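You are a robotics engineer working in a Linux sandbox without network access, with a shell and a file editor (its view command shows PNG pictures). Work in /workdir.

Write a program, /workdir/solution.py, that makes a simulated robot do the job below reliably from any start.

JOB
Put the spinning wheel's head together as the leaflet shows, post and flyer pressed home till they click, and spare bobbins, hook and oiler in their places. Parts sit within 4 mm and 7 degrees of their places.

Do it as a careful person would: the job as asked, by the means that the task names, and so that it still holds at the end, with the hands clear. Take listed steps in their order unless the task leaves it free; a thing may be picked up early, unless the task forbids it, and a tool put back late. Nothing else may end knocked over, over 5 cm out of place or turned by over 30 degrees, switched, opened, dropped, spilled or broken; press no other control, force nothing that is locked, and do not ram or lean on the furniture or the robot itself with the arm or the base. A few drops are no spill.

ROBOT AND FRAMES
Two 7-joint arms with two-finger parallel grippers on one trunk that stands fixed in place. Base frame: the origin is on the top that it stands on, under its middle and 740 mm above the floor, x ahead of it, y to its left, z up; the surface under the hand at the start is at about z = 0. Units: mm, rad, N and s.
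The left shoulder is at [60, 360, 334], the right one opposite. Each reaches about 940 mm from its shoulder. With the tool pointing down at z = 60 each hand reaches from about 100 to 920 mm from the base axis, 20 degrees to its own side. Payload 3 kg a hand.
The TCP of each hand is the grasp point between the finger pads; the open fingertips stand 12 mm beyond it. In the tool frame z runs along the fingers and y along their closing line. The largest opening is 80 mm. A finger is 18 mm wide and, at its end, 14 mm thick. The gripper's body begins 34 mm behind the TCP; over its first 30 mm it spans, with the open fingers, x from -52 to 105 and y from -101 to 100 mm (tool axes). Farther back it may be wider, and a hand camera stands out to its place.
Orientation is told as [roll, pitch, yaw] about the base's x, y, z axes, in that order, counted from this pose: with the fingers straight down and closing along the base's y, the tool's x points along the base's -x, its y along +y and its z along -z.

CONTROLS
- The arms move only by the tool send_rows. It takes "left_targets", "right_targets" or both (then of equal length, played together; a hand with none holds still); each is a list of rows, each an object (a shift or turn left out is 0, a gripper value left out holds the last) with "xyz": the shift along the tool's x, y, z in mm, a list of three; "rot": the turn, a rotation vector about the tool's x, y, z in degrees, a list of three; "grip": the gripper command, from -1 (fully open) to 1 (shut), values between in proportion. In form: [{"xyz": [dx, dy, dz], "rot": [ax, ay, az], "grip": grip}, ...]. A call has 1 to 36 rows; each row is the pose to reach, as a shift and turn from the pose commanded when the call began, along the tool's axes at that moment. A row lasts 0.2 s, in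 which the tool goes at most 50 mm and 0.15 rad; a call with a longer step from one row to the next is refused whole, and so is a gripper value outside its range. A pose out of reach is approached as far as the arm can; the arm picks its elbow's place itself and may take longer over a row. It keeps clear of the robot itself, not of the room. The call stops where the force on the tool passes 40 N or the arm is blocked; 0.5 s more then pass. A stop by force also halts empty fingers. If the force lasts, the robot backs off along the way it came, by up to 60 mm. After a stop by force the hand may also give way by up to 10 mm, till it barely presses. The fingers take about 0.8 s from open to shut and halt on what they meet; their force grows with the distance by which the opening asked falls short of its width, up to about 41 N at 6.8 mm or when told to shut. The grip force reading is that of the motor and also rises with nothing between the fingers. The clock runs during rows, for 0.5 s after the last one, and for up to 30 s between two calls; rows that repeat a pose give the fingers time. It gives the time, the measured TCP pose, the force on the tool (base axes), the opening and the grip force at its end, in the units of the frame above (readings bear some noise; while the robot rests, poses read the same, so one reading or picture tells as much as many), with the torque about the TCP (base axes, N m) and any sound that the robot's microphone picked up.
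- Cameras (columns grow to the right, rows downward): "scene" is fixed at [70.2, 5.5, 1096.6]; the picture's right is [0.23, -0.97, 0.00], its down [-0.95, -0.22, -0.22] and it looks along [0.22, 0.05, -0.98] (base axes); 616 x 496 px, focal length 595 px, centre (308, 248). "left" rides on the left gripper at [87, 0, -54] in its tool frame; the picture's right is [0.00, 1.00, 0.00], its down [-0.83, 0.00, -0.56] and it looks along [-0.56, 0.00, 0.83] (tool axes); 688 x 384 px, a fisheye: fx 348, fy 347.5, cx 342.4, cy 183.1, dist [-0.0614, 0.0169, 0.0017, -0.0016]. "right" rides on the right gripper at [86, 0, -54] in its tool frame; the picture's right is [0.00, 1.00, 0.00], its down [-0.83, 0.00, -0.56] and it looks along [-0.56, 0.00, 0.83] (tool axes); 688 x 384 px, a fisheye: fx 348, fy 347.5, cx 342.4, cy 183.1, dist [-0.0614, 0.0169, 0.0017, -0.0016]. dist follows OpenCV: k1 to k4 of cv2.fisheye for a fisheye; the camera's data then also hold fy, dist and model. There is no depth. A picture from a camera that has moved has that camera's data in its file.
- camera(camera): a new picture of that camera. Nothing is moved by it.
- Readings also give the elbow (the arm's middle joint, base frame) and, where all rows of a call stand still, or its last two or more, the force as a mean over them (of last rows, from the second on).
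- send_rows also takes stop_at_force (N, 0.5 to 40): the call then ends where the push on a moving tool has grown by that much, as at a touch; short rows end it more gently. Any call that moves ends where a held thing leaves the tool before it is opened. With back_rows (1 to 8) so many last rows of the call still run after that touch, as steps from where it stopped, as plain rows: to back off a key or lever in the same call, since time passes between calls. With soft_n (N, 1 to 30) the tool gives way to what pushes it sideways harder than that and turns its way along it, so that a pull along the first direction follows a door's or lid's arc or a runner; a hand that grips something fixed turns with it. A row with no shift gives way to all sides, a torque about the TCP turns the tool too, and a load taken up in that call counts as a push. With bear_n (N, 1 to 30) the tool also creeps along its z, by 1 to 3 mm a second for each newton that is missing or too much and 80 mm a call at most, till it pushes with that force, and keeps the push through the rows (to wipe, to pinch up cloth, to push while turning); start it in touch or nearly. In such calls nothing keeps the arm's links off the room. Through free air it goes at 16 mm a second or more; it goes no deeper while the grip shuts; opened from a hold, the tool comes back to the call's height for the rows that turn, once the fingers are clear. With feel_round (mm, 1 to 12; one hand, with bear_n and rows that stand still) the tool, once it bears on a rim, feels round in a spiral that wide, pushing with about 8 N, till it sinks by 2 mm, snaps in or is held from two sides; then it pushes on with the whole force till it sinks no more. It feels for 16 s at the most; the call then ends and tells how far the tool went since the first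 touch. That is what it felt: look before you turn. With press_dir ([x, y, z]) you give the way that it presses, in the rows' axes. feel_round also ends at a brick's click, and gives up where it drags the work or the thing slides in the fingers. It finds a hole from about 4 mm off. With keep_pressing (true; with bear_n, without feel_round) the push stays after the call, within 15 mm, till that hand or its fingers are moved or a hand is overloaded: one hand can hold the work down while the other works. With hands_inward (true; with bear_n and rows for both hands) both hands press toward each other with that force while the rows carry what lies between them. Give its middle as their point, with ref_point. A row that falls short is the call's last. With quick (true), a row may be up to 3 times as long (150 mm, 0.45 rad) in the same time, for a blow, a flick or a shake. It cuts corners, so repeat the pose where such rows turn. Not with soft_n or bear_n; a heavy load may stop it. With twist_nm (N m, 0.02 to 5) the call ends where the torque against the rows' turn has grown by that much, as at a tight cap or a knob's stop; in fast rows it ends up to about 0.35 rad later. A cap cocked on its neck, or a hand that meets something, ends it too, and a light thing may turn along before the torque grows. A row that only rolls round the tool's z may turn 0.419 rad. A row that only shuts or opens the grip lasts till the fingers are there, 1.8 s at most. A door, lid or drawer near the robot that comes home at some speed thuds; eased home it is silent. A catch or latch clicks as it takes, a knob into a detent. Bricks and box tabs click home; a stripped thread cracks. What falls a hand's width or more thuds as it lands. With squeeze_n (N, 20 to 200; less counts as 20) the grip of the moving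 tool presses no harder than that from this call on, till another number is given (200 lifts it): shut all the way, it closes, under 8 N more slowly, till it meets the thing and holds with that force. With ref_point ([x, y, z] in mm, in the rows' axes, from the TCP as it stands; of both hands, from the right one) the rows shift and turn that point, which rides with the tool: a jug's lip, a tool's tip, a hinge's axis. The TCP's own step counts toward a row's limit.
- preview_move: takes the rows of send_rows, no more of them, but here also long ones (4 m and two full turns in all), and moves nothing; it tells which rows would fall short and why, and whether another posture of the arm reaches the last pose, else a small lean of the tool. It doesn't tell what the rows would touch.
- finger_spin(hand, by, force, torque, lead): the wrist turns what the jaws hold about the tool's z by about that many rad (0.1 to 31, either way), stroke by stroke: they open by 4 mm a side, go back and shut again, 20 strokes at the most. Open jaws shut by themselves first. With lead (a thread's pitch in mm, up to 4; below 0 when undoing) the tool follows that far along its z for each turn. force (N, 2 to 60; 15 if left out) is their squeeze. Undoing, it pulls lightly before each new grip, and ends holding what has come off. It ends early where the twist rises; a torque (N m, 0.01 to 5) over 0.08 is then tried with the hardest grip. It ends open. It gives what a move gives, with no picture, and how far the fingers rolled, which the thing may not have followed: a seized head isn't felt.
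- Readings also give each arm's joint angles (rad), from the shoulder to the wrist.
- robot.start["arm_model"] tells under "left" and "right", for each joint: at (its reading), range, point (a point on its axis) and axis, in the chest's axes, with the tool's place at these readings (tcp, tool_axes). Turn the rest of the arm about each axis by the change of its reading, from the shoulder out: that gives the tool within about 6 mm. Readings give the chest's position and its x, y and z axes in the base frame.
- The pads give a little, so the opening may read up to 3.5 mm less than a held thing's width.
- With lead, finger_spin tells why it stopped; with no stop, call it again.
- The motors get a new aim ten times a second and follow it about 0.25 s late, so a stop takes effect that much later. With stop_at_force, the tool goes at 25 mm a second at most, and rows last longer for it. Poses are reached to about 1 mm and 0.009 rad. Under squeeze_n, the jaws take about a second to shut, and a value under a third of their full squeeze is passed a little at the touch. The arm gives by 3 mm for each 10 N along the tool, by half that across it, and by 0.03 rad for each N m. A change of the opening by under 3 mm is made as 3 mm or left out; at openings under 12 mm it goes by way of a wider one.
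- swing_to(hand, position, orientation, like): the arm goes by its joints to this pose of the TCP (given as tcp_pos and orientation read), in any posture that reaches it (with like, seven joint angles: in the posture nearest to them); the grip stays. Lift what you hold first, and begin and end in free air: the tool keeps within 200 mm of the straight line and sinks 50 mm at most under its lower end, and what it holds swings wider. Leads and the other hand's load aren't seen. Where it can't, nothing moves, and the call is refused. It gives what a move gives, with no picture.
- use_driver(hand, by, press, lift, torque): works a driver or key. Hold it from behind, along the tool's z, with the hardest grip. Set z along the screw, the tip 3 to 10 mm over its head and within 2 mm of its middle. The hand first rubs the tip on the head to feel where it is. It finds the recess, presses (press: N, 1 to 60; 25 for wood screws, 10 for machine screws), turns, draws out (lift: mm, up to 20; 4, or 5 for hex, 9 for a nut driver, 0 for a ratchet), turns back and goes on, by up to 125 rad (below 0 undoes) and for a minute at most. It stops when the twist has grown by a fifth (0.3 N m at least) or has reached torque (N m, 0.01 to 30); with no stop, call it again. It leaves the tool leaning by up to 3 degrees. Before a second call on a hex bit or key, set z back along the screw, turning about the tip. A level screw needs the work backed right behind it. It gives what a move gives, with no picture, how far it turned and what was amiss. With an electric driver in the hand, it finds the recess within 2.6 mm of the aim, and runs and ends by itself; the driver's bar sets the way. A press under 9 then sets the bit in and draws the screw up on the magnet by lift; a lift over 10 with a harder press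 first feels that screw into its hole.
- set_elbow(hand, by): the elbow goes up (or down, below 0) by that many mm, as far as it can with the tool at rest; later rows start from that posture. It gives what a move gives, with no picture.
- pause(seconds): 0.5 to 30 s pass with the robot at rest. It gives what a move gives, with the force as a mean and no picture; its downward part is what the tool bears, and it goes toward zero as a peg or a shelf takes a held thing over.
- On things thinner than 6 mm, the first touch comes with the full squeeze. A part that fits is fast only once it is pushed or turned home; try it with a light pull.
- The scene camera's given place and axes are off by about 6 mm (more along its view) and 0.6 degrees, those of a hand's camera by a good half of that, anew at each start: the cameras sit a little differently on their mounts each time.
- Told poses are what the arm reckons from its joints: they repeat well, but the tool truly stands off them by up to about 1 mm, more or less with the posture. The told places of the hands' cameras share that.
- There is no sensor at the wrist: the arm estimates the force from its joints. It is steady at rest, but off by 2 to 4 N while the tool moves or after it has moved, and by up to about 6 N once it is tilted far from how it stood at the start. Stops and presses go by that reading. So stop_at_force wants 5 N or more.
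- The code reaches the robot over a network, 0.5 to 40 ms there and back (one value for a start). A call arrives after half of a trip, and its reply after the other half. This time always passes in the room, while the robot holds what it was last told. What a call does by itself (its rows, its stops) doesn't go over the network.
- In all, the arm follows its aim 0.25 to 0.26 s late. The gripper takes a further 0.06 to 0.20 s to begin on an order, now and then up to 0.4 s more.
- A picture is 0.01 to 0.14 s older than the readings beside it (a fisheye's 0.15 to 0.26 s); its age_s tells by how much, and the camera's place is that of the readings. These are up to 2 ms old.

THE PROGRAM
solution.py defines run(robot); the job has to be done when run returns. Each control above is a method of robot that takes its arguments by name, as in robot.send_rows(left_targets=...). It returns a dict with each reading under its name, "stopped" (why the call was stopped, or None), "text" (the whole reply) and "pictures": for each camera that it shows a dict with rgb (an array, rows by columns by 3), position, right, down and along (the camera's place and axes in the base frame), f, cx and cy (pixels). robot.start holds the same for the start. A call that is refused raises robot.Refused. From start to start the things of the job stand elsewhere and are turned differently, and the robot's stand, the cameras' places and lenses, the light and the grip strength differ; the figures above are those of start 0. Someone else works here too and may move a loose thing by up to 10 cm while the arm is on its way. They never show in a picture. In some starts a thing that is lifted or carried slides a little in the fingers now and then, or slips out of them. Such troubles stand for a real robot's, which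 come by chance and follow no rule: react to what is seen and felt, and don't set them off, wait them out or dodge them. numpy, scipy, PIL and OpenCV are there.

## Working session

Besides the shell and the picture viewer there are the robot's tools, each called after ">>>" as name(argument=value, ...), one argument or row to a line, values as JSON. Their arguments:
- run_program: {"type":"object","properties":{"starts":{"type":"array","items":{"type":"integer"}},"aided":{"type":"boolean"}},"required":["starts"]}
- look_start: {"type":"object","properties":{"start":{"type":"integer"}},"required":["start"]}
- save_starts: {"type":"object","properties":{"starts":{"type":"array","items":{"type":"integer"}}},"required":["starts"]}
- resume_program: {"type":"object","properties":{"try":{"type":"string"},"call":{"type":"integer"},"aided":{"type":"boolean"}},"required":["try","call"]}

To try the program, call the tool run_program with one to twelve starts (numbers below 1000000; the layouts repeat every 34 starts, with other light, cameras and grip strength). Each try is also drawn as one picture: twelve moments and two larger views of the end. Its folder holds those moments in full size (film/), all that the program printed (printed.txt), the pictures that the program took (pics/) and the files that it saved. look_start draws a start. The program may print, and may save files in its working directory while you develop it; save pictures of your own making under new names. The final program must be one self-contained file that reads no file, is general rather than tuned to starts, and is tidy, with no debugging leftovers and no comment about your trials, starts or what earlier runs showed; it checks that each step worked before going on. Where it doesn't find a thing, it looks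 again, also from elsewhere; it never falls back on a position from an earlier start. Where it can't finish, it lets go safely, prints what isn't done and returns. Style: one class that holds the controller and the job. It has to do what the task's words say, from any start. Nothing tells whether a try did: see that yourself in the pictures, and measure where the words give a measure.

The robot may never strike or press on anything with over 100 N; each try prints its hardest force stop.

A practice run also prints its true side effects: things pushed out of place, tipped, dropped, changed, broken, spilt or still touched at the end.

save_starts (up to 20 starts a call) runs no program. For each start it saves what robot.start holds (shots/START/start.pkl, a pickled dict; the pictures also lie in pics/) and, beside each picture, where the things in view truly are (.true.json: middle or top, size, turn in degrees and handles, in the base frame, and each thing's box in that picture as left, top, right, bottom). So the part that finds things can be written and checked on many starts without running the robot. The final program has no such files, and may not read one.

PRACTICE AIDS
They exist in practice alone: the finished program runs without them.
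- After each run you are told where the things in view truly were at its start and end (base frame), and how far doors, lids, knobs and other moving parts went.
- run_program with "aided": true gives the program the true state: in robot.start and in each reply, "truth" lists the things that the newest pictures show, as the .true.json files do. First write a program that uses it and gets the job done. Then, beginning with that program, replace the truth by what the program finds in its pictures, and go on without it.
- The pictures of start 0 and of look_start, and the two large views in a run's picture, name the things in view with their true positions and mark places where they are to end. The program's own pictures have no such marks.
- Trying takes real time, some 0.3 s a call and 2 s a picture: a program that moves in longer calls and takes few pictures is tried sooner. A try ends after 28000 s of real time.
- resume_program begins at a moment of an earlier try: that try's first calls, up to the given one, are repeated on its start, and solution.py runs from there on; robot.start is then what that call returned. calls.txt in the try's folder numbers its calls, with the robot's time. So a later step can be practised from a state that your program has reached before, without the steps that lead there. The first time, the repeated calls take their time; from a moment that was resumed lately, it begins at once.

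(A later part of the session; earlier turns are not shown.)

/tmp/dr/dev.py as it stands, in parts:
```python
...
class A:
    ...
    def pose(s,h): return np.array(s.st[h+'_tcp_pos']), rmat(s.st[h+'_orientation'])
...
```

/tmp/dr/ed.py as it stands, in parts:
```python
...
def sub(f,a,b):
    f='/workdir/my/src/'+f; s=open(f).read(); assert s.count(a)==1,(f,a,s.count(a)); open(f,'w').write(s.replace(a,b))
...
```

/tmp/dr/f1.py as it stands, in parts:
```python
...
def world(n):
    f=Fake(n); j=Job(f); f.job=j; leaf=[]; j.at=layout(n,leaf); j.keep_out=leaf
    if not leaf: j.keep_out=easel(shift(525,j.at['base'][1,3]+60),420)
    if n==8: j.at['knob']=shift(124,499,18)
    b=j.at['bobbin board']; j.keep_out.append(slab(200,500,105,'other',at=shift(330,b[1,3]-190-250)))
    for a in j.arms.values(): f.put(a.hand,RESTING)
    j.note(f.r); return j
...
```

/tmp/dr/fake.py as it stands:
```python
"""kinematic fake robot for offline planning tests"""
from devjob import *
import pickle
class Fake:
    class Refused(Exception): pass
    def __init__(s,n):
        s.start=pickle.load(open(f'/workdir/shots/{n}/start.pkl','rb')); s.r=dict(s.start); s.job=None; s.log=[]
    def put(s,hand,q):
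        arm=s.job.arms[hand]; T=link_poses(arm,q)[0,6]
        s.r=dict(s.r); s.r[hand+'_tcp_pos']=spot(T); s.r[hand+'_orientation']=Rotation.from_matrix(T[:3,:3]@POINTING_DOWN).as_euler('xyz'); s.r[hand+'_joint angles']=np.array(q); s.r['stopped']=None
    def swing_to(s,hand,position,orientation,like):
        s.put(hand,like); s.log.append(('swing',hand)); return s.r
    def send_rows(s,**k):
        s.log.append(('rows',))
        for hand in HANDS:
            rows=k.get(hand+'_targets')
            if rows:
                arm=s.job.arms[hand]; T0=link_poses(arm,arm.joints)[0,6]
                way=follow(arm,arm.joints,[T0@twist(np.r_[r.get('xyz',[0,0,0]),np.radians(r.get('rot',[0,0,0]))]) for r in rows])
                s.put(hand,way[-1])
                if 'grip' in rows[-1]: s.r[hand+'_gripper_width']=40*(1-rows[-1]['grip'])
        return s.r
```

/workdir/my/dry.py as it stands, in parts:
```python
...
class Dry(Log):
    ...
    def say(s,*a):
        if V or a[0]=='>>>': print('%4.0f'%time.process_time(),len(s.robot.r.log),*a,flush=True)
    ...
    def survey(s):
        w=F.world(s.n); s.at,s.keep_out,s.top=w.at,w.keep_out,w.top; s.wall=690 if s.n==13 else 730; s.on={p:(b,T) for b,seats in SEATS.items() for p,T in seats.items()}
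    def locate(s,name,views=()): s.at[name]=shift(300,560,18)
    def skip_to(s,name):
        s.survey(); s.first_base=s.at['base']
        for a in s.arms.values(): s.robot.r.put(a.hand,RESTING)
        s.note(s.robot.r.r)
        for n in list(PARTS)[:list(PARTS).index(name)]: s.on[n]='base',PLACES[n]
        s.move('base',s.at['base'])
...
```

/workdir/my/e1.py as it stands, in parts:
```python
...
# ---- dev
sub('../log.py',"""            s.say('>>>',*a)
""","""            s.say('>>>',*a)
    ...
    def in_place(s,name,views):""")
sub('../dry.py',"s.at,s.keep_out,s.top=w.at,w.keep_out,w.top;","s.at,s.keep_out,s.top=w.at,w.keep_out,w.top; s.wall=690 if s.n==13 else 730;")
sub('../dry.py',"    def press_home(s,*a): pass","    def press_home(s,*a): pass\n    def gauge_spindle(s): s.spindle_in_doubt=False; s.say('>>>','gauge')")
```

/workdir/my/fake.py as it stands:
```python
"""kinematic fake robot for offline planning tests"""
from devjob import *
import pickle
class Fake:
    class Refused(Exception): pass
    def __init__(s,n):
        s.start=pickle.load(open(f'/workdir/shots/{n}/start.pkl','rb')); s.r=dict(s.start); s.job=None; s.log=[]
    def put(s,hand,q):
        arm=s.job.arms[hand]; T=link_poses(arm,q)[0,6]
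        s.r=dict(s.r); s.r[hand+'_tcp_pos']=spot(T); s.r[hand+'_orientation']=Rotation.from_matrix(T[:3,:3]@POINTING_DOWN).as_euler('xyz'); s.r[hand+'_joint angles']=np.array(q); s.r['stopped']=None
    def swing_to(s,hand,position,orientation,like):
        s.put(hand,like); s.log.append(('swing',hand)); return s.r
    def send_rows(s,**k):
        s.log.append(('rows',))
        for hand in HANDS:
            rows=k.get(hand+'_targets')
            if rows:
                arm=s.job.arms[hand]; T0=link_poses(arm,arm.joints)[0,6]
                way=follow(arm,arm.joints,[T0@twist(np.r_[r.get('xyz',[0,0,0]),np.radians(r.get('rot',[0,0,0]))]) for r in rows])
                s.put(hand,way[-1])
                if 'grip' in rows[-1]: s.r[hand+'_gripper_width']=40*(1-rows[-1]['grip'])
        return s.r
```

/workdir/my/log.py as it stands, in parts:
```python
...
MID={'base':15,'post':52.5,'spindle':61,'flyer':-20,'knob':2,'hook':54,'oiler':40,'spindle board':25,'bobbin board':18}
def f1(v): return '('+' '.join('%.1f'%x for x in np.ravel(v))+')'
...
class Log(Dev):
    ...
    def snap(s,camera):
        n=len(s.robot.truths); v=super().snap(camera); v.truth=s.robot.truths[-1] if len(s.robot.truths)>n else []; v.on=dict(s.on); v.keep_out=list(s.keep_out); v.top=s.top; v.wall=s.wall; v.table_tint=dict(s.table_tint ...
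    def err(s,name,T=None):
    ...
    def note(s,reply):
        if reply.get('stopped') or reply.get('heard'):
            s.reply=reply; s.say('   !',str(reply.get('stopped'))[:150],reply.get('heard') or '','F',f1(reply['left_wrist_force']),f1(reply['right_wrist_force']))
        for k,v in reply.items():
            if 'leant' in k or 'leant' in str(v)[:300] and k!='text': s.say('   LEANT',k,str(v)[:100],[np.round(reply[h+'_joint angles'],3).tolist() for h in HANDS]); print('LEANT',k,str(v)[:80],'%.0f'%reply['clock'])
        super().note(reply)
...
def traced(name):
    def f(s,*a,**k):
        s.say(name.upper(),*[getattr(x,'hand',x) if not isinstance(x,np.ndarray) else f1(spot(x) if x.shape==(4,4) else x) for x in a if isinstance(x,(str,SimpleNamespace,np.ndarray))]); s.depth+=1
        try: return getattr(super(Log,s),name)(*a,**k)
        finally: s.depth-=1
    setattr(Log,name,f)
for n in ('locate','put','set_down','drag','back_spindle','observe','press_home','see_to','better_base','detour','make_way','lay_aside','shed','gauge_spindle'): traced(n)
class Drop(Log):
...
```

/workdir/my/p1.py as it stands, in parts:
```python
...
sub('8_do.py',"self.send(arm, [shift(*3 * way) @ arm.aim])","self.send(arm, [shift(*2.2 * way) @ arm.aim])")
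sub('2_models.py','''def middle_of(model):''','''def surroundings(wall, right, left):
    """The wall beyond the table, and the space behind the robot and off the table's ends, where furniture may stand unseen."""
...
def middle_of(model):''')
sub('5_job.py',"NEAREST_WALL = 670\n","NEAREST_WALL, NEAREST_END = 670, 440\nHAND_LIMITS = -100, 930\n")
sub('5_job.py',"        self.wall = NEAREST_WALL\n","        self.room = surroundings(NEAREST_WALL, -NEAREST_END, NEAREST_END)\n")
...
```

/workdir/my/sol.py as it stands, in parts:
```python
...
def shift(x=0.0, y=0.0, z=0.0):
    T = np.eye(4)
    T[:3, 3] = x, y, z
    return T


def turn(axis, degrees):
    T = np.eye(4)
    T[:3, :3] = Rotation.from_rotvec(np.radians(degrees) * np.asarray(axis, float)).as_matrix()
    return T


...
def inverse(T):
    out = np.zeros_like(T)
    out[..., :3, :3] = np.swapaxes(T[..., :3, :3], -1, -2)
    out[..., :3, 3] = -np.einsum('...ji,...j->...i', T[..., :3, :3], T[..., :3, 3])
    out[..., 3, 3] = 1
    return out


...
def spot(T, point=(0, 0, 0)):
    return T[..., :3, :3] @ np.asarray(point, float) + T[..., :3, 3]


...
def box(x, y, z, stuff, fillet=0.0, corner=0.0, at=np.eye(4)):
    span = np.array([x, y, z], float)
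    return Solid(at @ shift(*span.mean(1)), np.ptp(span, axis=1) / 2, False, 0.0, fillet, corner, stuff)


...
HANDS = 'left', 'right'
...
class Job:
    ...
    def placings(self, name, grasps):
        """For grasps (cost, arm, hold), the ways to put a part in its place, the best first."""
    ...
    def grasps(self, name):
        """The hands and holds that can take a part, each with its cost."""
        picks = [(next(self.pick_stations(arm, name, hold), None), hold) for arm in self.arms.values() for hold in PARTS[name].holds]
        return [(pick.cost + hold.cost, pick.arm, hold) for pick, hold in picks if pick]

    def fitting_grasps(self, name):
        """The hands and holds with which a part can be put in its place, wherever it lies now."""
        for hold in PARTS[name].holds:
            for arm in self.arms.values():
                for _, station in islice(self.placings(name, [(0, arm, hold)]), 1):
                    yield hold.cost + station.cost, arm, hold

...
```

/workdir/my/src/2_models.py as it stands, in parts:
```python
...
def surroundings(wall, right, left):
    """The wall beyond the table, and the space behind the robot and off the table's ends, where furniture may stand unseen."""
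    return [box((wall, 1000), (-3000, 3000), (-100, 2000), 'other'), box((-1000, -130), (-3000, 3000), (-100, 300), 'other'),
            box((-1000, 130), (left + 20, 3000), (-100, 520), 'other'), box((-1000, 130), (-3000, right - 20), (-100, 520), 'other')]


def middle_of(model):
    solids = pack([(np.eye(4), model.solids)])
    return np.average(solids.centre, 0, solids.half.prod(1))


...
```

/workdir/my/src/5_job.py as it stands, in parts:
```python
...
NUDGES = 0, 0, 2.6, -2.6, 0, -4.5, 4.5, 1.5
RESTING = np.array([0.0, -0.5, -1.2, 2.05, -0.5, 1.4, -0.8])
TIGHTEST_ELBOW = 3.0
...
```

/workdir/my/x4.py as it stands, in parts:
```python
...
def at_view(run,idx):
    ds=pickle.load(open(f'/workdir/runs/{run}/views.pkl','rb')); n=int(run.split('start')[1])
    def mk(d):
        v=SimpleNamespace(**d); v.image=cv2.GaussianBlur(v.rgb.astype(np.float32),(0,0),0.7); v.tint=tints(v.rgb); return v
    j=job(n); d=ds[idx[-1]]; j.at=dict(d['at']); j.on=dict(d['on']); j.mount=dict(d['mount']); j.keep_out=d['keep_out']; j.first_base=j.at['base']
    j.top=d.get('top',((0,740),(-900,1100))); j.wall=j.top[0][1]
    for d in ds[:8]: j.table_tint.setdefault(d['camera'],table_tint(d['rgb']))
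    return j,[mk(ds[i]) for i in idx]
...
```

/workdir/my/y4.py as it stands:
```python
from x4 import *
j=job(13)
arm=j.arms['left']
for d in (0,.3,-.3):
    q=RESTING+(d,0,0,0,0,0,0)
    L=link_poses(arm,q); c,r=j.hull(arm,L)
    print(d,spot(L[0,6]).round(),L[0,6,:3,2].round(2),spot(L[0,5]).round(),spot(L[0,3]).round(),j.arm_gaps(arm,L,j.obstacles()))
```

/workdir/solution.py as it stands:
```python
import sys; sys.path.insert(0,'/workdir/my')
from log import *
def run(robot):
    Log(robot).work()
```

```bash
cd /workdir/my; python3 - <<'Q'
from ed import *
sub('5_job.py',"RESTING = np.array([0.0,","RESTING = np.array([0.35,")
sub('../dry.py',"s.wall=690 if s.n==13 else 730;","s.top=(0,690 if s.n==13 else 730),(-1000,max(460,w.at['spindle board'][1,3]+230)); s.room=surroundings(s.top[0][1],*s.top[1]);")
sub('../log.py',"v.top=s.top; v.wall=s.wall;","v.top=s.top;")
sub('../x4.py',"j.wall=j.top[0][1]","j.wall=j.top[0][1]; j.room=surroundings(j.wall,*j.top[1])")
sub('../x1.py',"j.wall,","j.top,")
sub('../log.py',"""            s.reply=reply; s.say('   !',str(reply.get('stopped'))[:150],""","""            s.reply=reply; s.say('   !',str(reply.get('stopped'))[:75],[np.round(reply[h+'_joint angles'],3).tolist() for h in HANDS if 'changed by' not in str(reply.get('stopped')) and reply.get('stopped')],""")
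sub('../log.py',"'gauge_spindle'): traced(n)","'gauge_spindle','feed_spindle'): traced(n)")
Q
./build.sh; sed -i 's/(0,.3,-.3)/(0,.1)/' y4.py; python3 y4.py
export OMP_NUM_THREADS=1 OPENBLAS_NUM_THREADS=1
(python3 dry.py 0,2,4,6,8,10,12,14,16,18,20,22,24,26,28,30,32 > o1.txt 2>&1 &) ; (python3 dry.py 13,1,3,5,7,9,11,15,17,19,21,23,25,27,29,31,33 > o2.txt 2>&1 &) ; sleep 420; cat o1.txt o2.txt
```

```text
0 [303. 795. 387.] [-0.08 -0.04 -1.  ] [250. 748. 600.] [-31. 475. 626.] [6.23]
0.1 [345. 769. 387.] [-0.08 -0.03 -1.  ] [288. 727. 600.] [-19. 484. 626.] [-2.86]
== 0
  46 281 >>> The head is put together.
    0 {'swing': 93, 'snap': 53, 'rows': 135} cpu 46
== 2
 106 307 >>> The head is put together.
    2 {'swing': 103, 'snap': 55, 'rows': 149} cpu 59
== 4
 177 321 >>> The head is put together.
    4 {'swing': 93, 'snap': 62, 'rows': 166} cpu 72
== 6
 212 315 >>> The head is put together.
    6 {'swing': 117, 'snap': 57, 'rows': 141} cpu 35
== 8
 242 282 >>> The head is put together.
    8 {'swing': 93, 'snap': 53, 'rows': 136} cpu 30
== 10
 292 272 >>> The head is put together.
    10 {'swing': 74, 'snap': 57, 'rows': 141} cpu 50
== 12
 357 292 >>> Setback with the oiler: no hand can take the oiler.
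 358 292 >>> Setback with the oiler: no hand can take the oiler.
 360 292 >>> Setback with the oiler: no hand can take the oiler.
 362 292 >>> Setback with the oiler: no hand can take the oiler.
 363 292 >>> Setback with the oiler: no hand can take the oiler.
 365 292 >>> Setback with the oiler: no hand can take the oiler.
 367 292 >>> Setback with the oiler: no hand can take the oiler.
 369 292 >>> Setback with the oiler: no hand can take the oiler.
 371 292 >>> Setback with the oiler: no hand can take the oiler.
 373 292 >>> Setback with the oiler: no hand can take the oiler.
 373 292 >>> Stopped: the oiler could not be put in its place.
 373 294 >>> Not done: oiler, hook.
    12 {'swing': 101, 'snap': 55, 'rows': 138} cpu 81
== 13
 103 348 >>> The head is put together.
    13 {'rows': 165, 'snap': 59, 'swing': 124} cpu 103
== 1
 141 322 >>> The head is put together.
    1 {'rows': 149, 'snap': 58, 'swing': 115} cpu 38
== 3
 183 293 >>> The head is put together.
    3 {'rows': 143, 'snap': 57, 'swing': 93} cpu 42
== 5
 226 313 >>> The head is put together.
    5 {'rows': 147, 'snap': 58, 'swing': 108} cpu 43
== 7
 291 332 >>> The head is put together.
    7 {'rows': 147, 'snap': 55, 'swing': 130} cpu 64
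== 9
 343 315 >>> The head is put together.
    9 {'rows': 147, 'snap': 58, 'swing': 110} cpu 53
== 11
 387 318 >>> The head is put together.
    11 {'rows': 147, 'snap': 58, 'swing': 113} cpu 44
== 15
 393 0 >>> Setback with the post: no hand can take the post.
```

```bash
cd /workdir/my; pgrep -af dry.py; cat o1.txt o2.txt | cut -c1-140 | uniq -f2 | grep -v "==" | tail -70
```

```text
  46 281 >>> The head is put together.
    0 {'swing': 93, 'snap': 53, 'rows': 135} cpu 46
 106 307 >>> The head is put together.
    2 {'swing': 103, 'snap': 55, 'rows': 149} cpu 59
 177 321 >>> The head is put together.
    4 {'swing': 93, 'snap': 62, 'rows': 166} cpu 72
 212 315 >>> The head is put together.
    6 {'swing': 117, 'snap': 57, 'rows': 141} cpu 35
 242 282 >>> The head is put together.
    8 {'swing': 93, 'snap': 53, 'rows': 136} cpu 30
 292 272 >>> The head is put together.
    10 {'swing': 74, 'snap': 57, 'rows': 141} cpu 50
 357 292 >>> Setback with the oiler: no hand can take the oiler.
 373 292 >>> Stopped: the oiler could not be put in its place.
 373 294 >>> Not done: oiler, hook.
    12 {'swing': 101, 'snap': 55, 'rows': 138} cpu 81
 439 314 >>> The head is put together.
    14 {'swing': 116, 'snap': 54, 'rows': 144} cpu 66
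 494 298 >>> The head is put together.
    16 {'swing': 109, 'snap': 53, 'rows': 136} cpu 55
 533 302 >>> The head is put together.
    18 {'swing': 91, 'snap': 59, 'rows': 152} cpu 39
 562 272 >>> The head is put together.
    20 {'swing': 75, 'snap': 57, 'rows': 140} cpu 29
 673 350 >>> The head is put together.
    22 {'swing': 128, 'snap': 61, 'rows': 161} cpu 112
 739 332 >>> The head is put together.
    24 {'swing': 117, 'snap': 60, 'rows': 155} cpu 66
 103 348 >>> The head is put together.
    13 {'rows': 165, 'snap': 59, 'swing': 124} cpu 103
 141 322 >>> The head is put together.
    1 {'rows': 149, 'snap': 58, 'swing': 115} cpu 38
 183 293 >>> The head is put together.
    3 {'rows': 143, 'snap': 57, 'swing': 93} cpu 42
 226 313 >>> The head is put together.
    5 {'rows': 147, 'snap': 58, 'swing': 108} cpu 43
 291 332 >>> The head is put together.
    7 {'rows': 147, 'snap': 55, 'swing': 130} cpu 64
 343 315 >>> The head is put together.
    9 {'rows': 147, 'snap': 58, 'swing': 110} cpu 53
 387 318 >>> The head is put together.
    11 {'rows': 147, 'snap': 58, 'swing': 113} cpu 44
 393 0 >>> Setback with the post: no hand can take the post.
 453 333 >>> The head is put together.
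    15 {'rows': 158, 'snap': 60, 'swing': 115} cpu 66
 560 336 >>> The head is put together.
    17 {'rows': 165, 'snap': 59, 'swing': 112} cpu 107
 621 327 >>> The head is put together.
    19 {'rows': 159, 'snap': 61, 'swing': 107} cpu 61
 626 0 >>> Setback with the post: no hand can take the post.
 679 0 >>> Stopped: the post could not be put in its place.
 679 3 >>> Not done: post, spindle, washer, empty bobbin, flyer, knob, inner pin, outer pin, red bobbin, green bobbin, oiler, hook.
    21 {'swing': 3} cpu 59
 716 297 >>> The head is put together.
    23 {'rows': 143, 'snap': 54, 'swing': 100} cpu 37
```

```bash
cd /workdir/my; export OMP_NUM_THREADS=1 OPENBLAS_NUM_THREADS=1; cat > y5.py <<'Q'
from dry import *
import dry; dry.V=False
for n in range(34):
    w=F.world(n)
    print(n,'board y %.0f'%w.at['spindle board'][1,3],'leaf y %.0f'%w.keep_out[0].pose[1,3],{k:spot(w.at[k],middle_of(MODELS[k]))[:2].round().tolist() for k in ('post','knob','oiler') if k in w.at and spot(w.at[k],middle_of(MODELS[k]))[1]>380})
Q
python3 y5.py; grep -H " table " ../runs/0[23]*/log.txt | awk '{print $1,$6,$7,$8,$9}' | sort -u | head -30
```

```text
0 board y 308 leaf y 8 {'post': [311.0, 532.0]}
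1 board y 195 leaf y -16 {}
2 board y 369 leaf y 59 {}
3 board y 295 leaf y -51 {'oiler': [539.0, 392.0]}
4 board y 739 leaf y 507 {'post': [435.0, 935.0], 'knob': [435.0, 592.0], 'oiler': [171.0, 704.0]}
5 board y 131 leaf y -133 {}
6 board y 745 leaf y 508 {'post': [305.0, 946.0], 'knob': [124.0, 640.0], 'oiler': [174.0, 819.0]}
7 board y 245 leaf y -57 {'post': [305.0, 427.0]}
8 board y 522 leaf y 300 {'post': [602.0, 572.0], 'knob': [124.0, 499.0], 'oiler': [359.0, 694.0]}
9 board y 162 leaf y -123 {}
10 board y 295 leaf y -115 {'knob': [466.0, 455.0]}
11 board y 439 leaf y 70 {'post': [467.0, 567.0], 'knob': [183.0, 415.0]}
12 board y 545 leaf y 223 {'post': [188.0, 707.0], 'knob': [204.0, 506.0], 'oiler': [116.0, 639.0]}
13 board y 240 leaf y -112 {}
14 board y 245 leaf y -176 {'knob': [303.0, 447.0]}
15 board y 478 leaf y 123 {'oiler': [509.0, 406.0]}
16 board y 250 leaf y -63 {'post': [503.0, 413.0], 'oiler': [360.0, 393.0]}
17 board y 148 leaf y -251 {}
18 board y 534 leaf y 204 {'post': [529.0, 556.0], 'oiler': [434.0, 709.0]}
19 board y 550 leaf y 112 {'post': [128.0, 589.0], 'knob': [459.0, 407.0]}
20 board y 589 leaf y 224 {'knob': [587.0, 517.0], 'oiler': [431.0, 493.0]}
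21 board y 331 leaf y 11 {'post': [205.0, 490.0], 'oiler': [278.0, 505.0]}
22 board y 130 leaf y -194 {}
23 board y 286 leaf y -151 {}
24 board y 221 leaf y -67 {'knob': [347.0, 423.0]}
25 board y 244 leaf y -172 {'knob': [223.0, 432.0]}
26 board y 645 leaf y 426 {'post': [88.0, 522.0], 'knob': [529.0, 728.0], 'oiler': [459.0, 499.0]}
27 board y 277 leaf y -99 {}
28 board y 532 leaf y 335 {'post': [198.0, 722.0], 'knob': [357.0, 701.0], 'oiler': [309.0, 737.0]}
29 board y 245 leaf y -134 {'knob': [377.0, 435.0]}
30 board y 195 leaf y -200 {}
31 board y 390 leaf y 78 {'post': [531.0, 559.0], 'knob': [229.0, 550.0]}
32 board y 314 leaf y -2 {'post': [381.0, 493.0]}
33 board y 336 leaf y 102 {'post': [419.0, 519.0]}
../runs/033_start145/log.txt: ((0, np.float32(725.0)), (np.float32(-1000.0), np.float32(460.0)))
../runs/033_start145/log.txt: ((0, np.float32(735.0)), (np.float32(-1000.0), np.float32(460.0)))
../runs/033_start148/log.txt: ((0, np.float32(740.0)), (np.float32(-1000.0), np.float32(850.0)))
../runs/033_start148/log.txt: ((0, np.float32(740.0)), (np.float32(-1000.0), np.float32(880.0)))
../runs/033_start149/log.txt: ((0, np.float32(690.0)), (np.float32(-1000.0), np.float32(510.0)))
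../runs/033_start154/log.txt: ((0, np.float32(740.0)), (np.float32(-1000.0), np.float32(850.0)))
../runs/033_start158/log.txt: ((0, np.float32(740.0)), (np.float32(-1000.0), np.float32(460.0)))
../runs/033_start191/log.txt: ((0, np.float32(740.0)), (np.float32(-1000.0), np.float32(660.0)))
```

```bash
cd /workdir/my; export OMP_NUM_THREADS=1 OPENBLAS_NUM_THREADS=1; sleep 100; cat o1.txt o2.txt | cut -c1-140 | uniq -f2 | grep -v "==" | grep -A1 -E "^ +(2[5-9]|3[0-3]) \{|Setback|Stopped" | tail -32; pkill -f dry.py; python3 - <<'Q'
from ed import *
sub('2_models.py',"box((-1000, 130), (left + 20, 3000), (-100, 520), 'other'), box((-1000, 130), (-3000, right - 20), (-100, 520), 'other')]","box((-1000, 100), (left + 60, 3000), (-100, 500), 'other'), box((-1000, 100), (-3000, right - 60), (-100, 500), 'other')]")
sub('../dry.py',"max(460,w.at['spindle board'][1,3]+230)","{12:850,15:850,18:850,19:850,0:660,21:660,13:510}.get(s.n) or min(e for e in (460,660,850,1050) if e>max([w.at['spindle board'][1,3]+150]+[T[1,3]-20 for T in w.at.values()]))")
Q
./build.sh; (python3 dry.py 12,26,28,30,32,6 > o1.txt 2>&1 &) ; (python3 dry.py 21,15,29,31,33,19 > o2.txt 2>&1 &) ; sleep 400; cat o1.txt o2.txt | cut -c1-140 | uniq -f2
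```

```text
 357 292 >>> Setback with the oiler: no hand can take the oiler.
 373 292 >>> Stopped: the oiler could not be put in its place.
 373 294 >>> Not done: oiler, hook.
--
    26 {'swing': 120, 'snap': 62, 'rows': 170} cpu 56
 876 371 >>> The head is put together.
    28 {'swing': 140, 'snap': 60, 'rows': 171} cpu 81
 103 348 >>> The head is put together.
--
 393 0 >>> Setback with the post: no hand can take the post.
 453 333 >>> The head is put together.
--
 626 0 >>> Setback with the post: no hand can take the post.
 679 0 >>> Stopped: the post could not be put in its place.
 679 3 >>> Not done: post, spindle, washer, empty bobbin, flyer, knob, inner pin, outer pin, red bobbin, green bobbin, oiler, hook.
--
    25 {'rows': 145, 'snap': 55, 'swing': 118} cpu 90
== 12
  35 306 >>> The head is put together.
    12 {'swing': 98, 'snap': 59, 'rows': 149} cpu 35
== 26
  93 352 >>> The head is put together.
    26 {'swing': 120, 'snap': 62, 'rows': 170} cpu 58
== 28
 181 365 >>> The head is put together.
    28 {'swing': 134, 'snap': 60, 'rows': 171} cpu 88
== 30
 296 356 >>> The head is put together.
    30 {'swing': 128, 'snap': 62, 'rows': 166} cpu 115
== 32
 355 310 >>> The head is put together.
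    32 {'swing': 99, 'snap': 56, 'rows': 155} cpu 59
== 21
 180 390 >>> The head is put together.
    21 {'snap': 60, 'rows': 172, 'swing': 158} cpu 180
== 15
 185 0 >>> Setback with the post: no hand can take the post.
 250 330 >>> The head is put together.
    15 {'snap': 60, 'rows': 157, 'swing': 113} cpu 70
== 29
 323 318 >>> The head is put together.
    29 {'snap': 60, 'rows': 156, 'swing': 102} cpu 72
```

```bash
cd /workdir/my; export OMP_NUM_THREADS=1 OPENBLAS_NUM_THREADS=1; cat > y6.py <<'Q'
from dry import *
import dry, sol; dry.V=False
for n in (21,15):
    j=Dry(n); j.skip_to('post'); room=j.room
    print(n,j.at['post'].round(1)[:3].tolist())
    for label in ('now','norear','noside','oldrest'):
        j.room={'norear':[room[0]]+room[2:],'noside':room[:2]}.get(label,room)
        sol.RESTING[0]=0 if label=='oldrest' else .35
        g=j.grasps('post'); w=list(j.fitting_grasps('post'))
        print(label,[(a.hand[0],[h is x for x in PARTS['post'].holds].index(True)) for c,a,h in g],len(w),len(list(j.placings('post',g))))
    sol.RESTING[0]=.35
Q
python3 y6.py; cat o1.txt o2.txt | cut -c1-140 | uniq -f2 | tail -22
```

```text
21 [[-0.0, -0.1, -1.0, 262.0], [0.0, -1.0, 0.1, 482.0], [-1.0, 0.0, 0.0, 18.0]]
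now [('l', 56), ('l', 61)] 54 0
norear [('l', 56), ('l', 61)] 54 0
noside [('l', 56), ('l', 61)] 54 0
oldrest [('l', 56), ('l', 61)] 54 0
15 [[-0.0, 0.8, -0.6, 225.0], [-0.0, -0.6, -0.8, 302.4], [-1.0, 0.0, 0.0, 18.0]]
now [] 69 0
norear [] 69 0
noside [] 69 0
oldrest [] 69 0
== 30
 296 356 >>> The head is put together.
    30 {'swing': 128, 'snap': 62, 'rows': 166} cpu 115
== 32
 355 310 >>> The head is put together.
    32 {'swing': 99, 'snap': 56, 'rows': 155} cpu 59
== 6
 400 310 >>> The head is put together.
    6 {'swing': 112, 'snap': 57, 'rows': 141} cpu 45
== 21
 180 390 >>> The head is put together.
    21 {'snap': 60, 'rows': 172, 'swing': 158} cpu 180
== 15
 185 0 >>> Setback with the post: no hand can take the post.
 250 330 >>> The head is put together.
    15 {'snap': 60, 'rows': 157, 'swing': 113} cpu 70
== 29
 323 318 >>> The head is put together.
    29 {'snap': 60, 'rows': 156, 'swing': 102} cpu 72
== 31
 416 340 >>> The head is put together.
    31 {'snap': 57, 'rows': 157, 'swing': 126} cpu 93
```

```bash
cd /workdir/my; sleep 45; pkill -f dry.py; tail -4 o2.txt | cut -c1-120; python3 -m pyflakes final.py 2>&1 | head; cp final.py ../solution.py; grep -n "dbg\|DBG" ../solution.py; wc ../solution.py
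```

```text
 416 340 >>> The head is put together.
    31 {'snap': 57, 'rows': 157, 'swing': 126} cpu 93
== 33
 472 90 >>> Setback with the washer: there is no clear way there.
python3.13: No module named pyflakes
  2268  15248 123161 ../solution.py
```

>>> run_program(
  starts=[208,210,212,224,228,235],
)

```text
start 208: the program ran to its end; ended at 899 s after 418 calls; force stops 0; side effects: none; picture: runs/034_start208/film.png
truly, at the start (base frame, mm): spinning head base middle [307.0, 447.0, 15.0], turned -84.0 degrees; whorl spindle middle [264.0, 734.0, 47.0], turned -9.0 degrees; leather washer middle [185.0, 250.0, 25.0], turned 176.0 degrees; empty bobbin middle [179.0, 153.0, 46.0], turned 176.0 degrees; tension knob middle [435.0, 592.0, 20.0], turned 74.0 degrees; blue threading hook middle [330.0, 814.0, 61.0], turned -87.0 degrees; yellow oiler middle [171.0, 704.0, 40.0], turned 43.0 degrees; steel bobbin pin middle [412.0, 667.0, 65.0], turned -87.0 degrees; red wool bobbin middle [243.0, 90.0, 63.0], turned -94.0 degrees; steel bobbin pin middle [408.0, 742.0, 65.0], turned -87.0 degrees; green wool bobbin middle [318.0, 85.0, 63.0], turned -94.0 degrees; bearing post middle [428.0, 933.0, 18.0], turned -164.0 degrees; wooden flyer middle [276.0, 195.0, 38.0], turned 83.0 degrees; red chime candle middle [359.0, -110.0, 51.0], turned -90.0 degrees; red chime candle middle [359.0, -170.0, 51.0], turned -90.0 degrees; brass candle cup middle [279.0, -110.0, 28.0], turned -90.0 degrees
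truly, at the end (base frame, mm): spinning head base middle [334.0, 415.0, 15.0], turned -94.0 degrees; whorl spindle middle [296.0, 437.0, 124.0], turned 175.0 degrees; leather washer middle [298.0, 457.0, 124.0], turned -1.0 degrees; empty bobbin middle [294.0, 412.0, 123.0], turned 62.0 degrees; tension knob middle [299.0, 478.0, 160.0], turned 115.0 degrees; blue threading hook middle [383.0, 472.0, 61.0], turned -63.0 degrees; yellow oiler middle [387.0, 527.0, 46.0], turned 39.0 degrees; steel bobbin pin middle [372.0, 307.0, 65.0], turned -79.0 degrees; red wool bobbin middle [379.0, 387.0, 73.0], turned -34.0 degrees; steel bobbin pin middle [378.0, 387.0, 65.0], turned -64.0 degrees; green wool bobbin middle [373.0, 307.0, 73.0], turned -94.0 degrees; bearing post middle [299.0, 478.0, 82.0], turned 86.0 degrees; wooden flyer middle [293.0, 387.0, 123.0], turned 77.0 degrees; brass vane wheel middle [374.0, -770.0, 65.0], turned -90.0 degrees; spindle parts board middle [331.0, 739.0, 25.0], turned -87.0 degrees; chime parts board middle [336.0, -715.0, 46.0], turned -90.0 degrees
Setback with the washer: there is no way to bring the washer to its place.
The head is put together.

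start 210: the program ran to its end; ended at 936 s after 501 calls; force stops 0; side effects: none; picture: runs/034_start210/film.png
truly, at the start (base frame, mm): spinning head base middle [309.0, 448.0, 15.0], turned 109.0 degrees; whorl spindle middle [264.0, 744.0, 47.0], turned -12.0 degrees; leather washer middle [291.0, 213.0, 25.0], turned 165.0 degrees; empty bobbin middle [267.0, 119.0, 46.0], turned 165.0 degrees; tension knob middle [124.0, 640.0, 20.0], turned 154.0 degrees; blue threading hook middle [334.0, 820.0, 61.0], turned -90.0 degrees; yellow oiler middle [174.0, 819.0, 40.0], turned -156.0 degrees; steel bobbin pin middle [409.0, 670.0, 65.0], turned -90.0 degrees; red wool bobbin middle [317.0, 45.0, 63.0], turned -105.0 degrees; steel bobbin pin middle [409.0, 745.0, 65.0], turned -90.0 degrees; green wool bobbin middle [389.0, 25.0, 63.0], turned -105.0 degrees; bearing post middle [298.0, 943.0, 18.0], turned -154.0 degrees; wooden flyer middle [369.0, 142.0, 38.0], turned 72.0 degrees; bobbin board middle [333.0, 113.0, 18.0], turned -105.0 degrees; red chime candle middle [359.0, -110.0, 51.0], turned -90.0 degrees; spindle parts board middle [331.0, 745.0, 25.0], turned -90.0 degrees
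truly, at the end (base frame, mm): spinning head base middle [308.0, 455.0, 15.0], turned 109.0 degrees; whorl spindle middle [353.0, 450.0, 124.0], turned -159.0 degrees; empty bobbin middle [344.0, 474.0, 123.0], turned -159.0 degrees; tension knob middle [366.0, 413.0, 160.0], turned 98.0 degrees; blue threading hook middle [286.0, 384.0, 61.0], turned -116.0 degrees; yellow oiler middle [304.0, 331.0, 46.0], turned 89.0 degrees; steel bobbin pin middle [231.0, 539.0, 65.0], turned -57.0 degrees; red wool bobbin middle [258.0, 463.0, 73.0], turned -86.0 degrees; steel bobbin pin middle [258.0, 463.0, 65.0], turned 170.0 degrees; green wool bobbin middle [232.0, 539.0, 73.0], turned -71.0 degrees; bearing post middle [366.0, 412.0, 82.0], turned -71.0 degrees; wooden flyer middle [336.0, 497.0, 123.0], turned -31.0 degrees; brass vane wheel middle [374.0, -770.0, 65.0], turned -90.0 degrees; spindle parts board middle [331.0, 745.0, 25.0], turned -90.0 degrees; chime parts board middle [336.0, -715.0, 46.0], turned -90.0 degrees; steel bell bracket middle [259.0, -650.0, 39.0], turned -90.0 degrees
Setback with the post: the fingers met something beside the post.
Setback with the post: the post did not find its way in.
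The head is put together.

start 212: the program ran to its end; ended at 776 s after 429 calls; force stops 0; side effects: none; picture: runs/034_start212/film.png
truly, at the start (base frame, mm): spinning head base middle [248.0, 240.0, 15.0], turned -85.0 degrees; whorl spindle middle [264.0, 522.0, 47.0], turned -13.0 degrees; leather washer middle [145.0, -43.0, 25.0], turned -148.0 degrees; empty bobbin middle [198.0, -125.0, 46.0], turned -148.0 degrees; tension knob middle [124.0, 499.0, 20.0], turned -92.0 degrees; blue threading hook middle [335.0, 597.0, 61.0], turned -91.0 degrees; yellow oiler middle [359.0, 694.0, 40.0], turned -83.0 degrees; steel bobbin pin middle [407.0, 445.0, 65.0], turned -91.0 degrees; red wool bobbin middle [286.0, -139.0, 63.0], turned -58.0 degrees; steel bobbin pin middle [409.0, 520.0, 65.0], turned -91.0 degrees; green wool bobbin middle [350.0, -99.0, 63.0], turned -58.0 degrees; bearing post middle [601.0, 565.0, 18.0], turned -99.0 degrees; wooden flyer middle [251.0, -34.0, 38.0], turned 121.0 degrees; chimes leaflet middle [598.0, -650.0, 133.0], turned -90.0 degrees; spindle parts board middle [331.0, 522.0, 25.0], turned -91.0 degrees; red chime candle middle [359.0, -370.0, 51.0], turned -90.0 degrees
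truly, at the end (base frame, mm): spinning head base middle [248.0, 234.0, 15.0], turned -85.0 degrees; whorl spindle middle [206.0, 247.0, 124.0], turned -175.0 degrees; leather washer middle [205.0, 268.0, 124.0], turned -177.0 degrees; empty bobbin middle [208.0, 223.0, 123.0], turned 111.0 degrees; tension knob middle [203.0, 290.0, 160.0], turned -175.0 degrees; blue threading hook middle [287.0, 298.0, 61.0], turned -84.0 degrees; yellow oiler middle [282.0, 352.0, 46.0], turned -62.0 degrees; steel bobbin pin middle [303.0, 134.0, 65.0], turned -115.0 degrees; red wool bobbin middle [296.0, 213.0, 73.0], turned -82.0 degrees; steel bobbin pin middle [295.0, 213.0, 65.0], turned -115.0 degrees; green wool bobbin middle [302.0, 134.0, 73.0], turned -130.0 degrees; bearing post middle [202.0, 290.0, 82.0], turned -85.0 degrees; wooden flyer middle [211.0, 198.0, 123.0], turned 149.0 degrees; brass vane wheel middle [374.0, -970.0, 65.0], turned -90.0 degrees; steel bell bracket middle [259.0, -850.0, 39.0], turned -90.0 degrees; chime parts board middle [336.0, -915.0, 46.0], turned -90.0 degrees
The head is put together.

start 224: the program ran to its end; ended at 707 s after 386 calls; force stops 0; side effects: none; picture: runs/034_start224/film.png
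truly, at the start (base frame, mm): spinning head base middle [302.0, 247.0, 15.0], turned -88.0 degrees; whorl spindle middle [193.0, 619.0, 47.0], turned -39.0 degrees; leather washer middle [287.0, 13.0, 25.0], turned -179.0 degrees; empty bobbin middle [290.0, -84.0, 46.0], turned -179.0 degrees; tension knob middle [587.0, 517.0, 20.0], turned 76.0 degrees; blue threading hook middle [290.0, 654.0, 61.0], turned -117.0 degrees; yellow oiler middle [431.0, 493.0, 40.0], turned 24.0 degrees; steel bobbin pin middle [288.0, 487.0, 65.0], turned -117.0 degrees; red wool bobbin middle [359.0, -140.0, 63.0], turned -89.0 degrees; steel bobbin pin middle [323.0, 553.0, 65.0], turned -117.0 degrees; green wool bobbin middle [434.0, -139.0, 63.0], turned -89.0 degrees; bearing post middle [459.0, 330.0, 18.0], turned 73.0 degrees; wooden flyer middle [382.0, -33.0, 38.0], turned 88.0 degrees; spinning head leaflet middle [630.0, 225.0, 133.0], turned -88.0 degrees; bobbin board middle [355.0, -70.0, 18.0], turned -89.0 degrees; spindle parts board middle [254.0, 589.0, 25.0], turned -117.0 degrees
truly, at the end (base frame, mm): spinning head base middle [302.0, 234.0, 15.0], turned -87.0 degrees; whorl spindle middle [261.0, 250.0, 124.0], turned -177.0 degrees; leather washer middle [260.0, 271.0, 124.0], turned -177.0 degrees; empty bobbin middle [262.0, 226.0, 123.0], turned 78.0 degrees; tension knob middle [259.0, 292.0, 160.0], turned -8.0 degrees; blue threading hook middle [344.0, 297.0, 61.0], turned -102.0 degrees; yellow oiler middle [341.0, 351.0, 46.0], turned -19.0 degrees; steel bobbin pin middle [353.0, 132.0, 65.0], turned -147.0 degrees; red wool bobbin middle [349.0, 211.0, 73.0], turned -131.0 degrees; steel bobbin pin middle [349.0, 211.0, 65.0],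 turned -176.0 degrees; green wool bobbin middle [353.0, 132.0, 73.0], turned -177.0 degrees; bearing post middle [259.0, 292.0, 82.0], turned -87.0 degrees; wooden flyer middle [264.0, 200.0, 123.0], turned 56.0 degrees; brass vane wheel middle [374.0, -970.0, 65.0], turned -90.0 degrees; steel bell bracket middle [259.0, -850.0, 39.0], turned -90.0 degrees; chime parts board middle [336.0, -915.0, 46.0], turned -90.0 degrees
Setback with the washer: the washer slipped out of the fingers.
The head is put together.

start 228: the program ran to its end; ended at 887 s after 450 calls; force stops 0; side effects: none; picture: runs/034_start228/film.png
truly, at the start (base frame, mm): spinning head base middle [247.0, -37.0, 15.0], turned -175.0 degrees; whorl spindle middle [283.0, 221.0, 47.0], turned -14.0 degrees; leather washer middle [304.0, -188.0, 25.0], turned 162.0 degrees; empty bobbin middle [274.0, -281.0, 46.0], turned 162.0 degrees; tension knob middle [347.0, 423.0, 20.0], turned 6.0 degrees; blue threading hook middle [355.0, 296.0, 61.0], turned -91.0 degrees; yellow oiler middle [193.0, 304.0, 40.0], turned 41.0 degrees; steel bobbin pin middle [426.0, 144.0, 65.0], turned -91.0 degrees; red wool bobbin middle [320.0, -357.0, 63.0], turned -109.0 degrees; steel bobbin pin middle [428.0, 219.0, 65.0], turned -91.0 degrees; green wool bobbin middle [392.0, -381.0, 63.0], turned -109.0 degrees; bearing post middle [90.0, 179.0, 18.0], turned -39.0 degrees; wooden flyer middle [378.0, -264.0, 38.0], turned 68.0 degrees; spinning head leaflet middle [626.0, -67.0, 133.0], turned -89.0 degrees; bobbin board middle [340.0, -290.0, 18.0], turned -109.0 degrees; spindle parts board middle [351.0, 221.0, 25.0], turned -91.0 degrees
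truly, at the end (base frame, mm): spinning head base middle [282.0, -36.0, 15.0], turned 164.0 degrees; whorl spindle middle [311.0, -3.0, 124.0], turned -101.0 degrees; leather washer middle [330.0, -8.0, 124.0], turned 71.0 degrees; empty bobbin middle [287.0, 4.0, 123.0], turned 68.0 degrees; tension knob middle [350.0, -14.0, 160.0], turned -10.0 degrees; blue threading hook middle [327.0, -96.0, 61.0], turned -165.0 degrees; yellow oiler middle [380.0, -111.0, 46.0], turned 68.0 degrees; steel bobbin pin middle [169.0, -51.0, 65.0], turned -166.0 degrees; red wool bobbin middle [244.0, -73.0, 73.0], turned -154.0 degrees; steel bobbin pin middle [245.0, -73.0, 65.0], turned -166.0 degrees; green wool bobbin middle [170.0, -51.0, 73.0], turned 60.0 degrees; bearing post middle [351.0, -14.0, 82.0], turned -16.0 degrees; wooden flyer middle [263.0, 11.0, 123.0], turned 19.0 degrees; red chime candle middle [359.0, -790.0, 51.0], turned -90.0 degrees; red chime candle middle [359.0, -730.0, 51.0], turned -90.0 degrees; brass candle cup middle [279.0, -790.0, 28.0], turned -90.0 degrees
Setback with the flyer: the flyer slipped out of the fingers.
The head is put together.

start 235: the program ran to its end; ended at 1038 s after 573 calls; force stops 1, the hardest at 40 N; side effects: none; picture: runs/034_start235/film.png
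truly, at the start (base frame, mm): spinning head base middle [265.0, 165.0, 15.0], turned -3.0 degrees; whorl spindle middle [258.0, 390.0, 47.0], turned -13.0 degrees; leather washer middle [218.0, -21.0, 25.0], turned 148.0 degrees; empty bobbin middle [167.0, -104.0, 46.0], turned 148.0 degrees; tension knob middle [229.0, 550.0, 20.0], turned -84.0 degrees; blue threading hook middle [329.0, 465.0, 61.0], turned -91.0 degrees; yellow oiler middle [533.0, 376.0, 40.0], turned -9.0 degrees; steel bobbin pin middle [402.0, 314.0, 65.0], turned -91.0 degrees; red wool bobbin middle [194.0, -189.0, 63.0], turned -122.0 degrees; steel bobbin pin middle [403.0, 389.0, 65.0], turned -91.0 degrees; green wool bobbin middle [257.0, -229.0, 63.0], turned -122.0 degrees; bearing post middle [535.0, 553.0, 18.0], turned -61.0 degrees; wooden flyer middle [272.0, -112.0, 38.0], turned 54.0 degrees; spinning head leaflet middle [611.0, 77.0, 133.0], turned -92.0 degrees; spindle parts board middle [325.0, 390.0, 25.0], turned -91.0 degrees; bobbin board middle [229.0, -128.0, 18.0], turned -122.0 degrees
truly, at the end (base frame, mm): spinning head base middle [271.0, 165.0, 15.0], turned -2.0 degrees; whorl spindle middle [252.0, 126.0, 124.0], turned 94.0 degrees; leather washer middle [231.0, 127.0, 124.0], turned -94.0 degrees; empty bobbin middle [276.0, 125.0, 123.0], turned 91.0 degrees; tension knob middle [210.0, 128.0, 160.0], turned 170.0 degrees; blue threading hook middle [212.0, 212.0, 61.0], turned 59.0 degrees; yellow oiler middle [157.0, 213.0, 46.0], turned -41.0 degrees; steel bobbin pin middle [378.0, 207.0, 65.0], turned -91.0 degrees; red wool bobbin middle [298.0, 211.0, 73.0], turned -92.0 degrees; steel bobbin pin middle [298.0, 210.0, 65.0], turned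 57.0 degrees; green wool bobbin middle [378.0, 208.0, 73.0], turned -137.0 degrees; bearing post middle [210.0, 127.0, 82.0], turned -2.0 degrees; wooden flyer middle [302.0, 124.0, 123.0], turned -148.0 degrees; blue chime base middle [314.0, -750.0, 19.0], turned -90.0 degrees; steel bell bracket middle [259.0, -950.0, 39.0], turned -90.0 degrees; red chime candle middle [359.0, -590.0, 51.0], turned -90.0 degrees
Setback with the flyer: there is no clear way there.
Setback with the flyer: there is no clear way there.
Setback with the flyer: the flyer has shifted in the fingers.
Setback with the hook: there is no clear way there.
Setback with the hook: there is no clear way there.
Setback with the hook: there is no clear way there.
The head is put together.
```

```bash
cd /workdir/my; ls ../runs/034_start235; cat > sc.py <<'Q'
"""sc.py: rows of 'start bx by yaw | name x y z ; ...' on stdin -> errors in the base's frame"""
from log import *
K={'sp':'spindle','wa':'washer','eb':'empty bobbin','kn':'knob','ho':'hook','oi':'oiler','pi':'pin','re':'red bobbin','gr':'green bobbin','po':'post','fl':'flyer'}
for line in sys.stdin:
    if not line.strip(): continue
    h,t=line.split('|'); n,x,y,a=map(float,h.split()); B=shift(x,y)@turn(Z,a); out=[]; worst=0
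    for p in t.split(';'):
        k,*c=p.split(); c=spot(inverse(B),np.array(c,float)); names=['inner pin','outer pin'] if k=='pi' else [K[k]]
        e=min((c-spot(PLACES[m],(0,0,MID.get(m,0))) for m in names),key=np.linalg.norm); worst=max(worst,np.linalg.norm(e))
        if np.linalg.norm(e)>2 or k in('sp','fl'): out.append(k+f1(e))
    print(int(n),'worst %.1f'%worst,*out)
Q
python3 sc.py <<'Q'
208 334 415 -94|sp 296 437 124;wa 298 457 124;eb 294 412 123;kn 299 478 160;ho 383 472 61;oi 387 527 46;pi 372 307 65;re 379 387 73;pi 378 387 65;gr 373 307 73;po 299 478 82;fl 293 387 123
210 308 455 109|sp 353 450 124;eb 344 474 123;kn 366 413 160;ho 286 384 61;oi 304 331 46;pi 231 539 65;re 258 463 73;pi 258 463 65;gr 232 539 73;po 366 412 82;fl 336 497 123
212 248 234 -85|sp 206 247 124;wa 205 268 124;eb 208 223 123;kn 203 290 160;ho 287 298 61;oi 282 352 46;pi 303 134 65;re 296 213 73;pi 295 213 65;gr 302 134 73;po 202 290 82;fl 211 198 123
224 302 234 -87|sp 261 250 124;wa 260 271 124;eb 262 226 123;kn 259 292 160;ho 344 297 61;oi 341 351 46;pi 353 132 65;re 349 211 73;pi 349 211 65;gr 353 132 73;po 259 292 82;fl 264 200 123
228 282 -36 164|sp 311 -3 124;wa 330 -8 124;eb 287 4 123;kn 350 -14 160;ho 327 -96 61;oi 380 -111 46;pi 169 -51 65;re 244 -73 73;pi 245 -73 65;gr 170 -51 73;po 351 -14 82;fl 263 11 123
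235 271 165 -2|sp 252 126 124;wa 231 127 124;eb 276 125 123;kn 210 128 160;ho 212 212 61;oi 157 213 46;pi 378 207 65;re 298 211 73;pi 298 210 65;gr 378 208 73;po 210 127 82;fl 302 124 123
Q
```

```text
calls.txt
film
film.png
pics
printed.txt
solution.py
208 worst 3.4 sp(-2.3 0.6 -2.0) wa(0.1 1.2 -2.0) eb(0.3 0.3 -3.0) fl(-1.2 1.1 -3.0)
210 worst 3.3 sp(-2.4 -0.9 -2.0) eb(0.7 -0.2 -3.0) fl(-1.4 -0.1 -3.0)
212 worst 3.7 sp(0.4 -0.7 -2.0) wa(1.9 0.1 -2.0) eb(2.0 -0.8 -3.0) fl(0.6 0.0 -3.0)
224 worst 3.0 sp(-1.1 -0.1 -2.0) wa(0.4 -0.0 -2.0) eb(0.4 -0.4 -3.0) fl(-0.0 0.3 -3.0)
228 worst 3.1 sp(-1.8 0.3 -2.0) wa(1.1 -0.1 -2.0) eb(0.7 0.2 -3.0) fl(-0.8 0.1 -3.0)
235 worst 3.1 sp(-0.6 0.4 -2.0) wa(0.9 0.6 -2.0) eb(0.9 0.2 -3.0) re(0.4 1.9 0.5) fl(0.4 0.1 -3.0)
```

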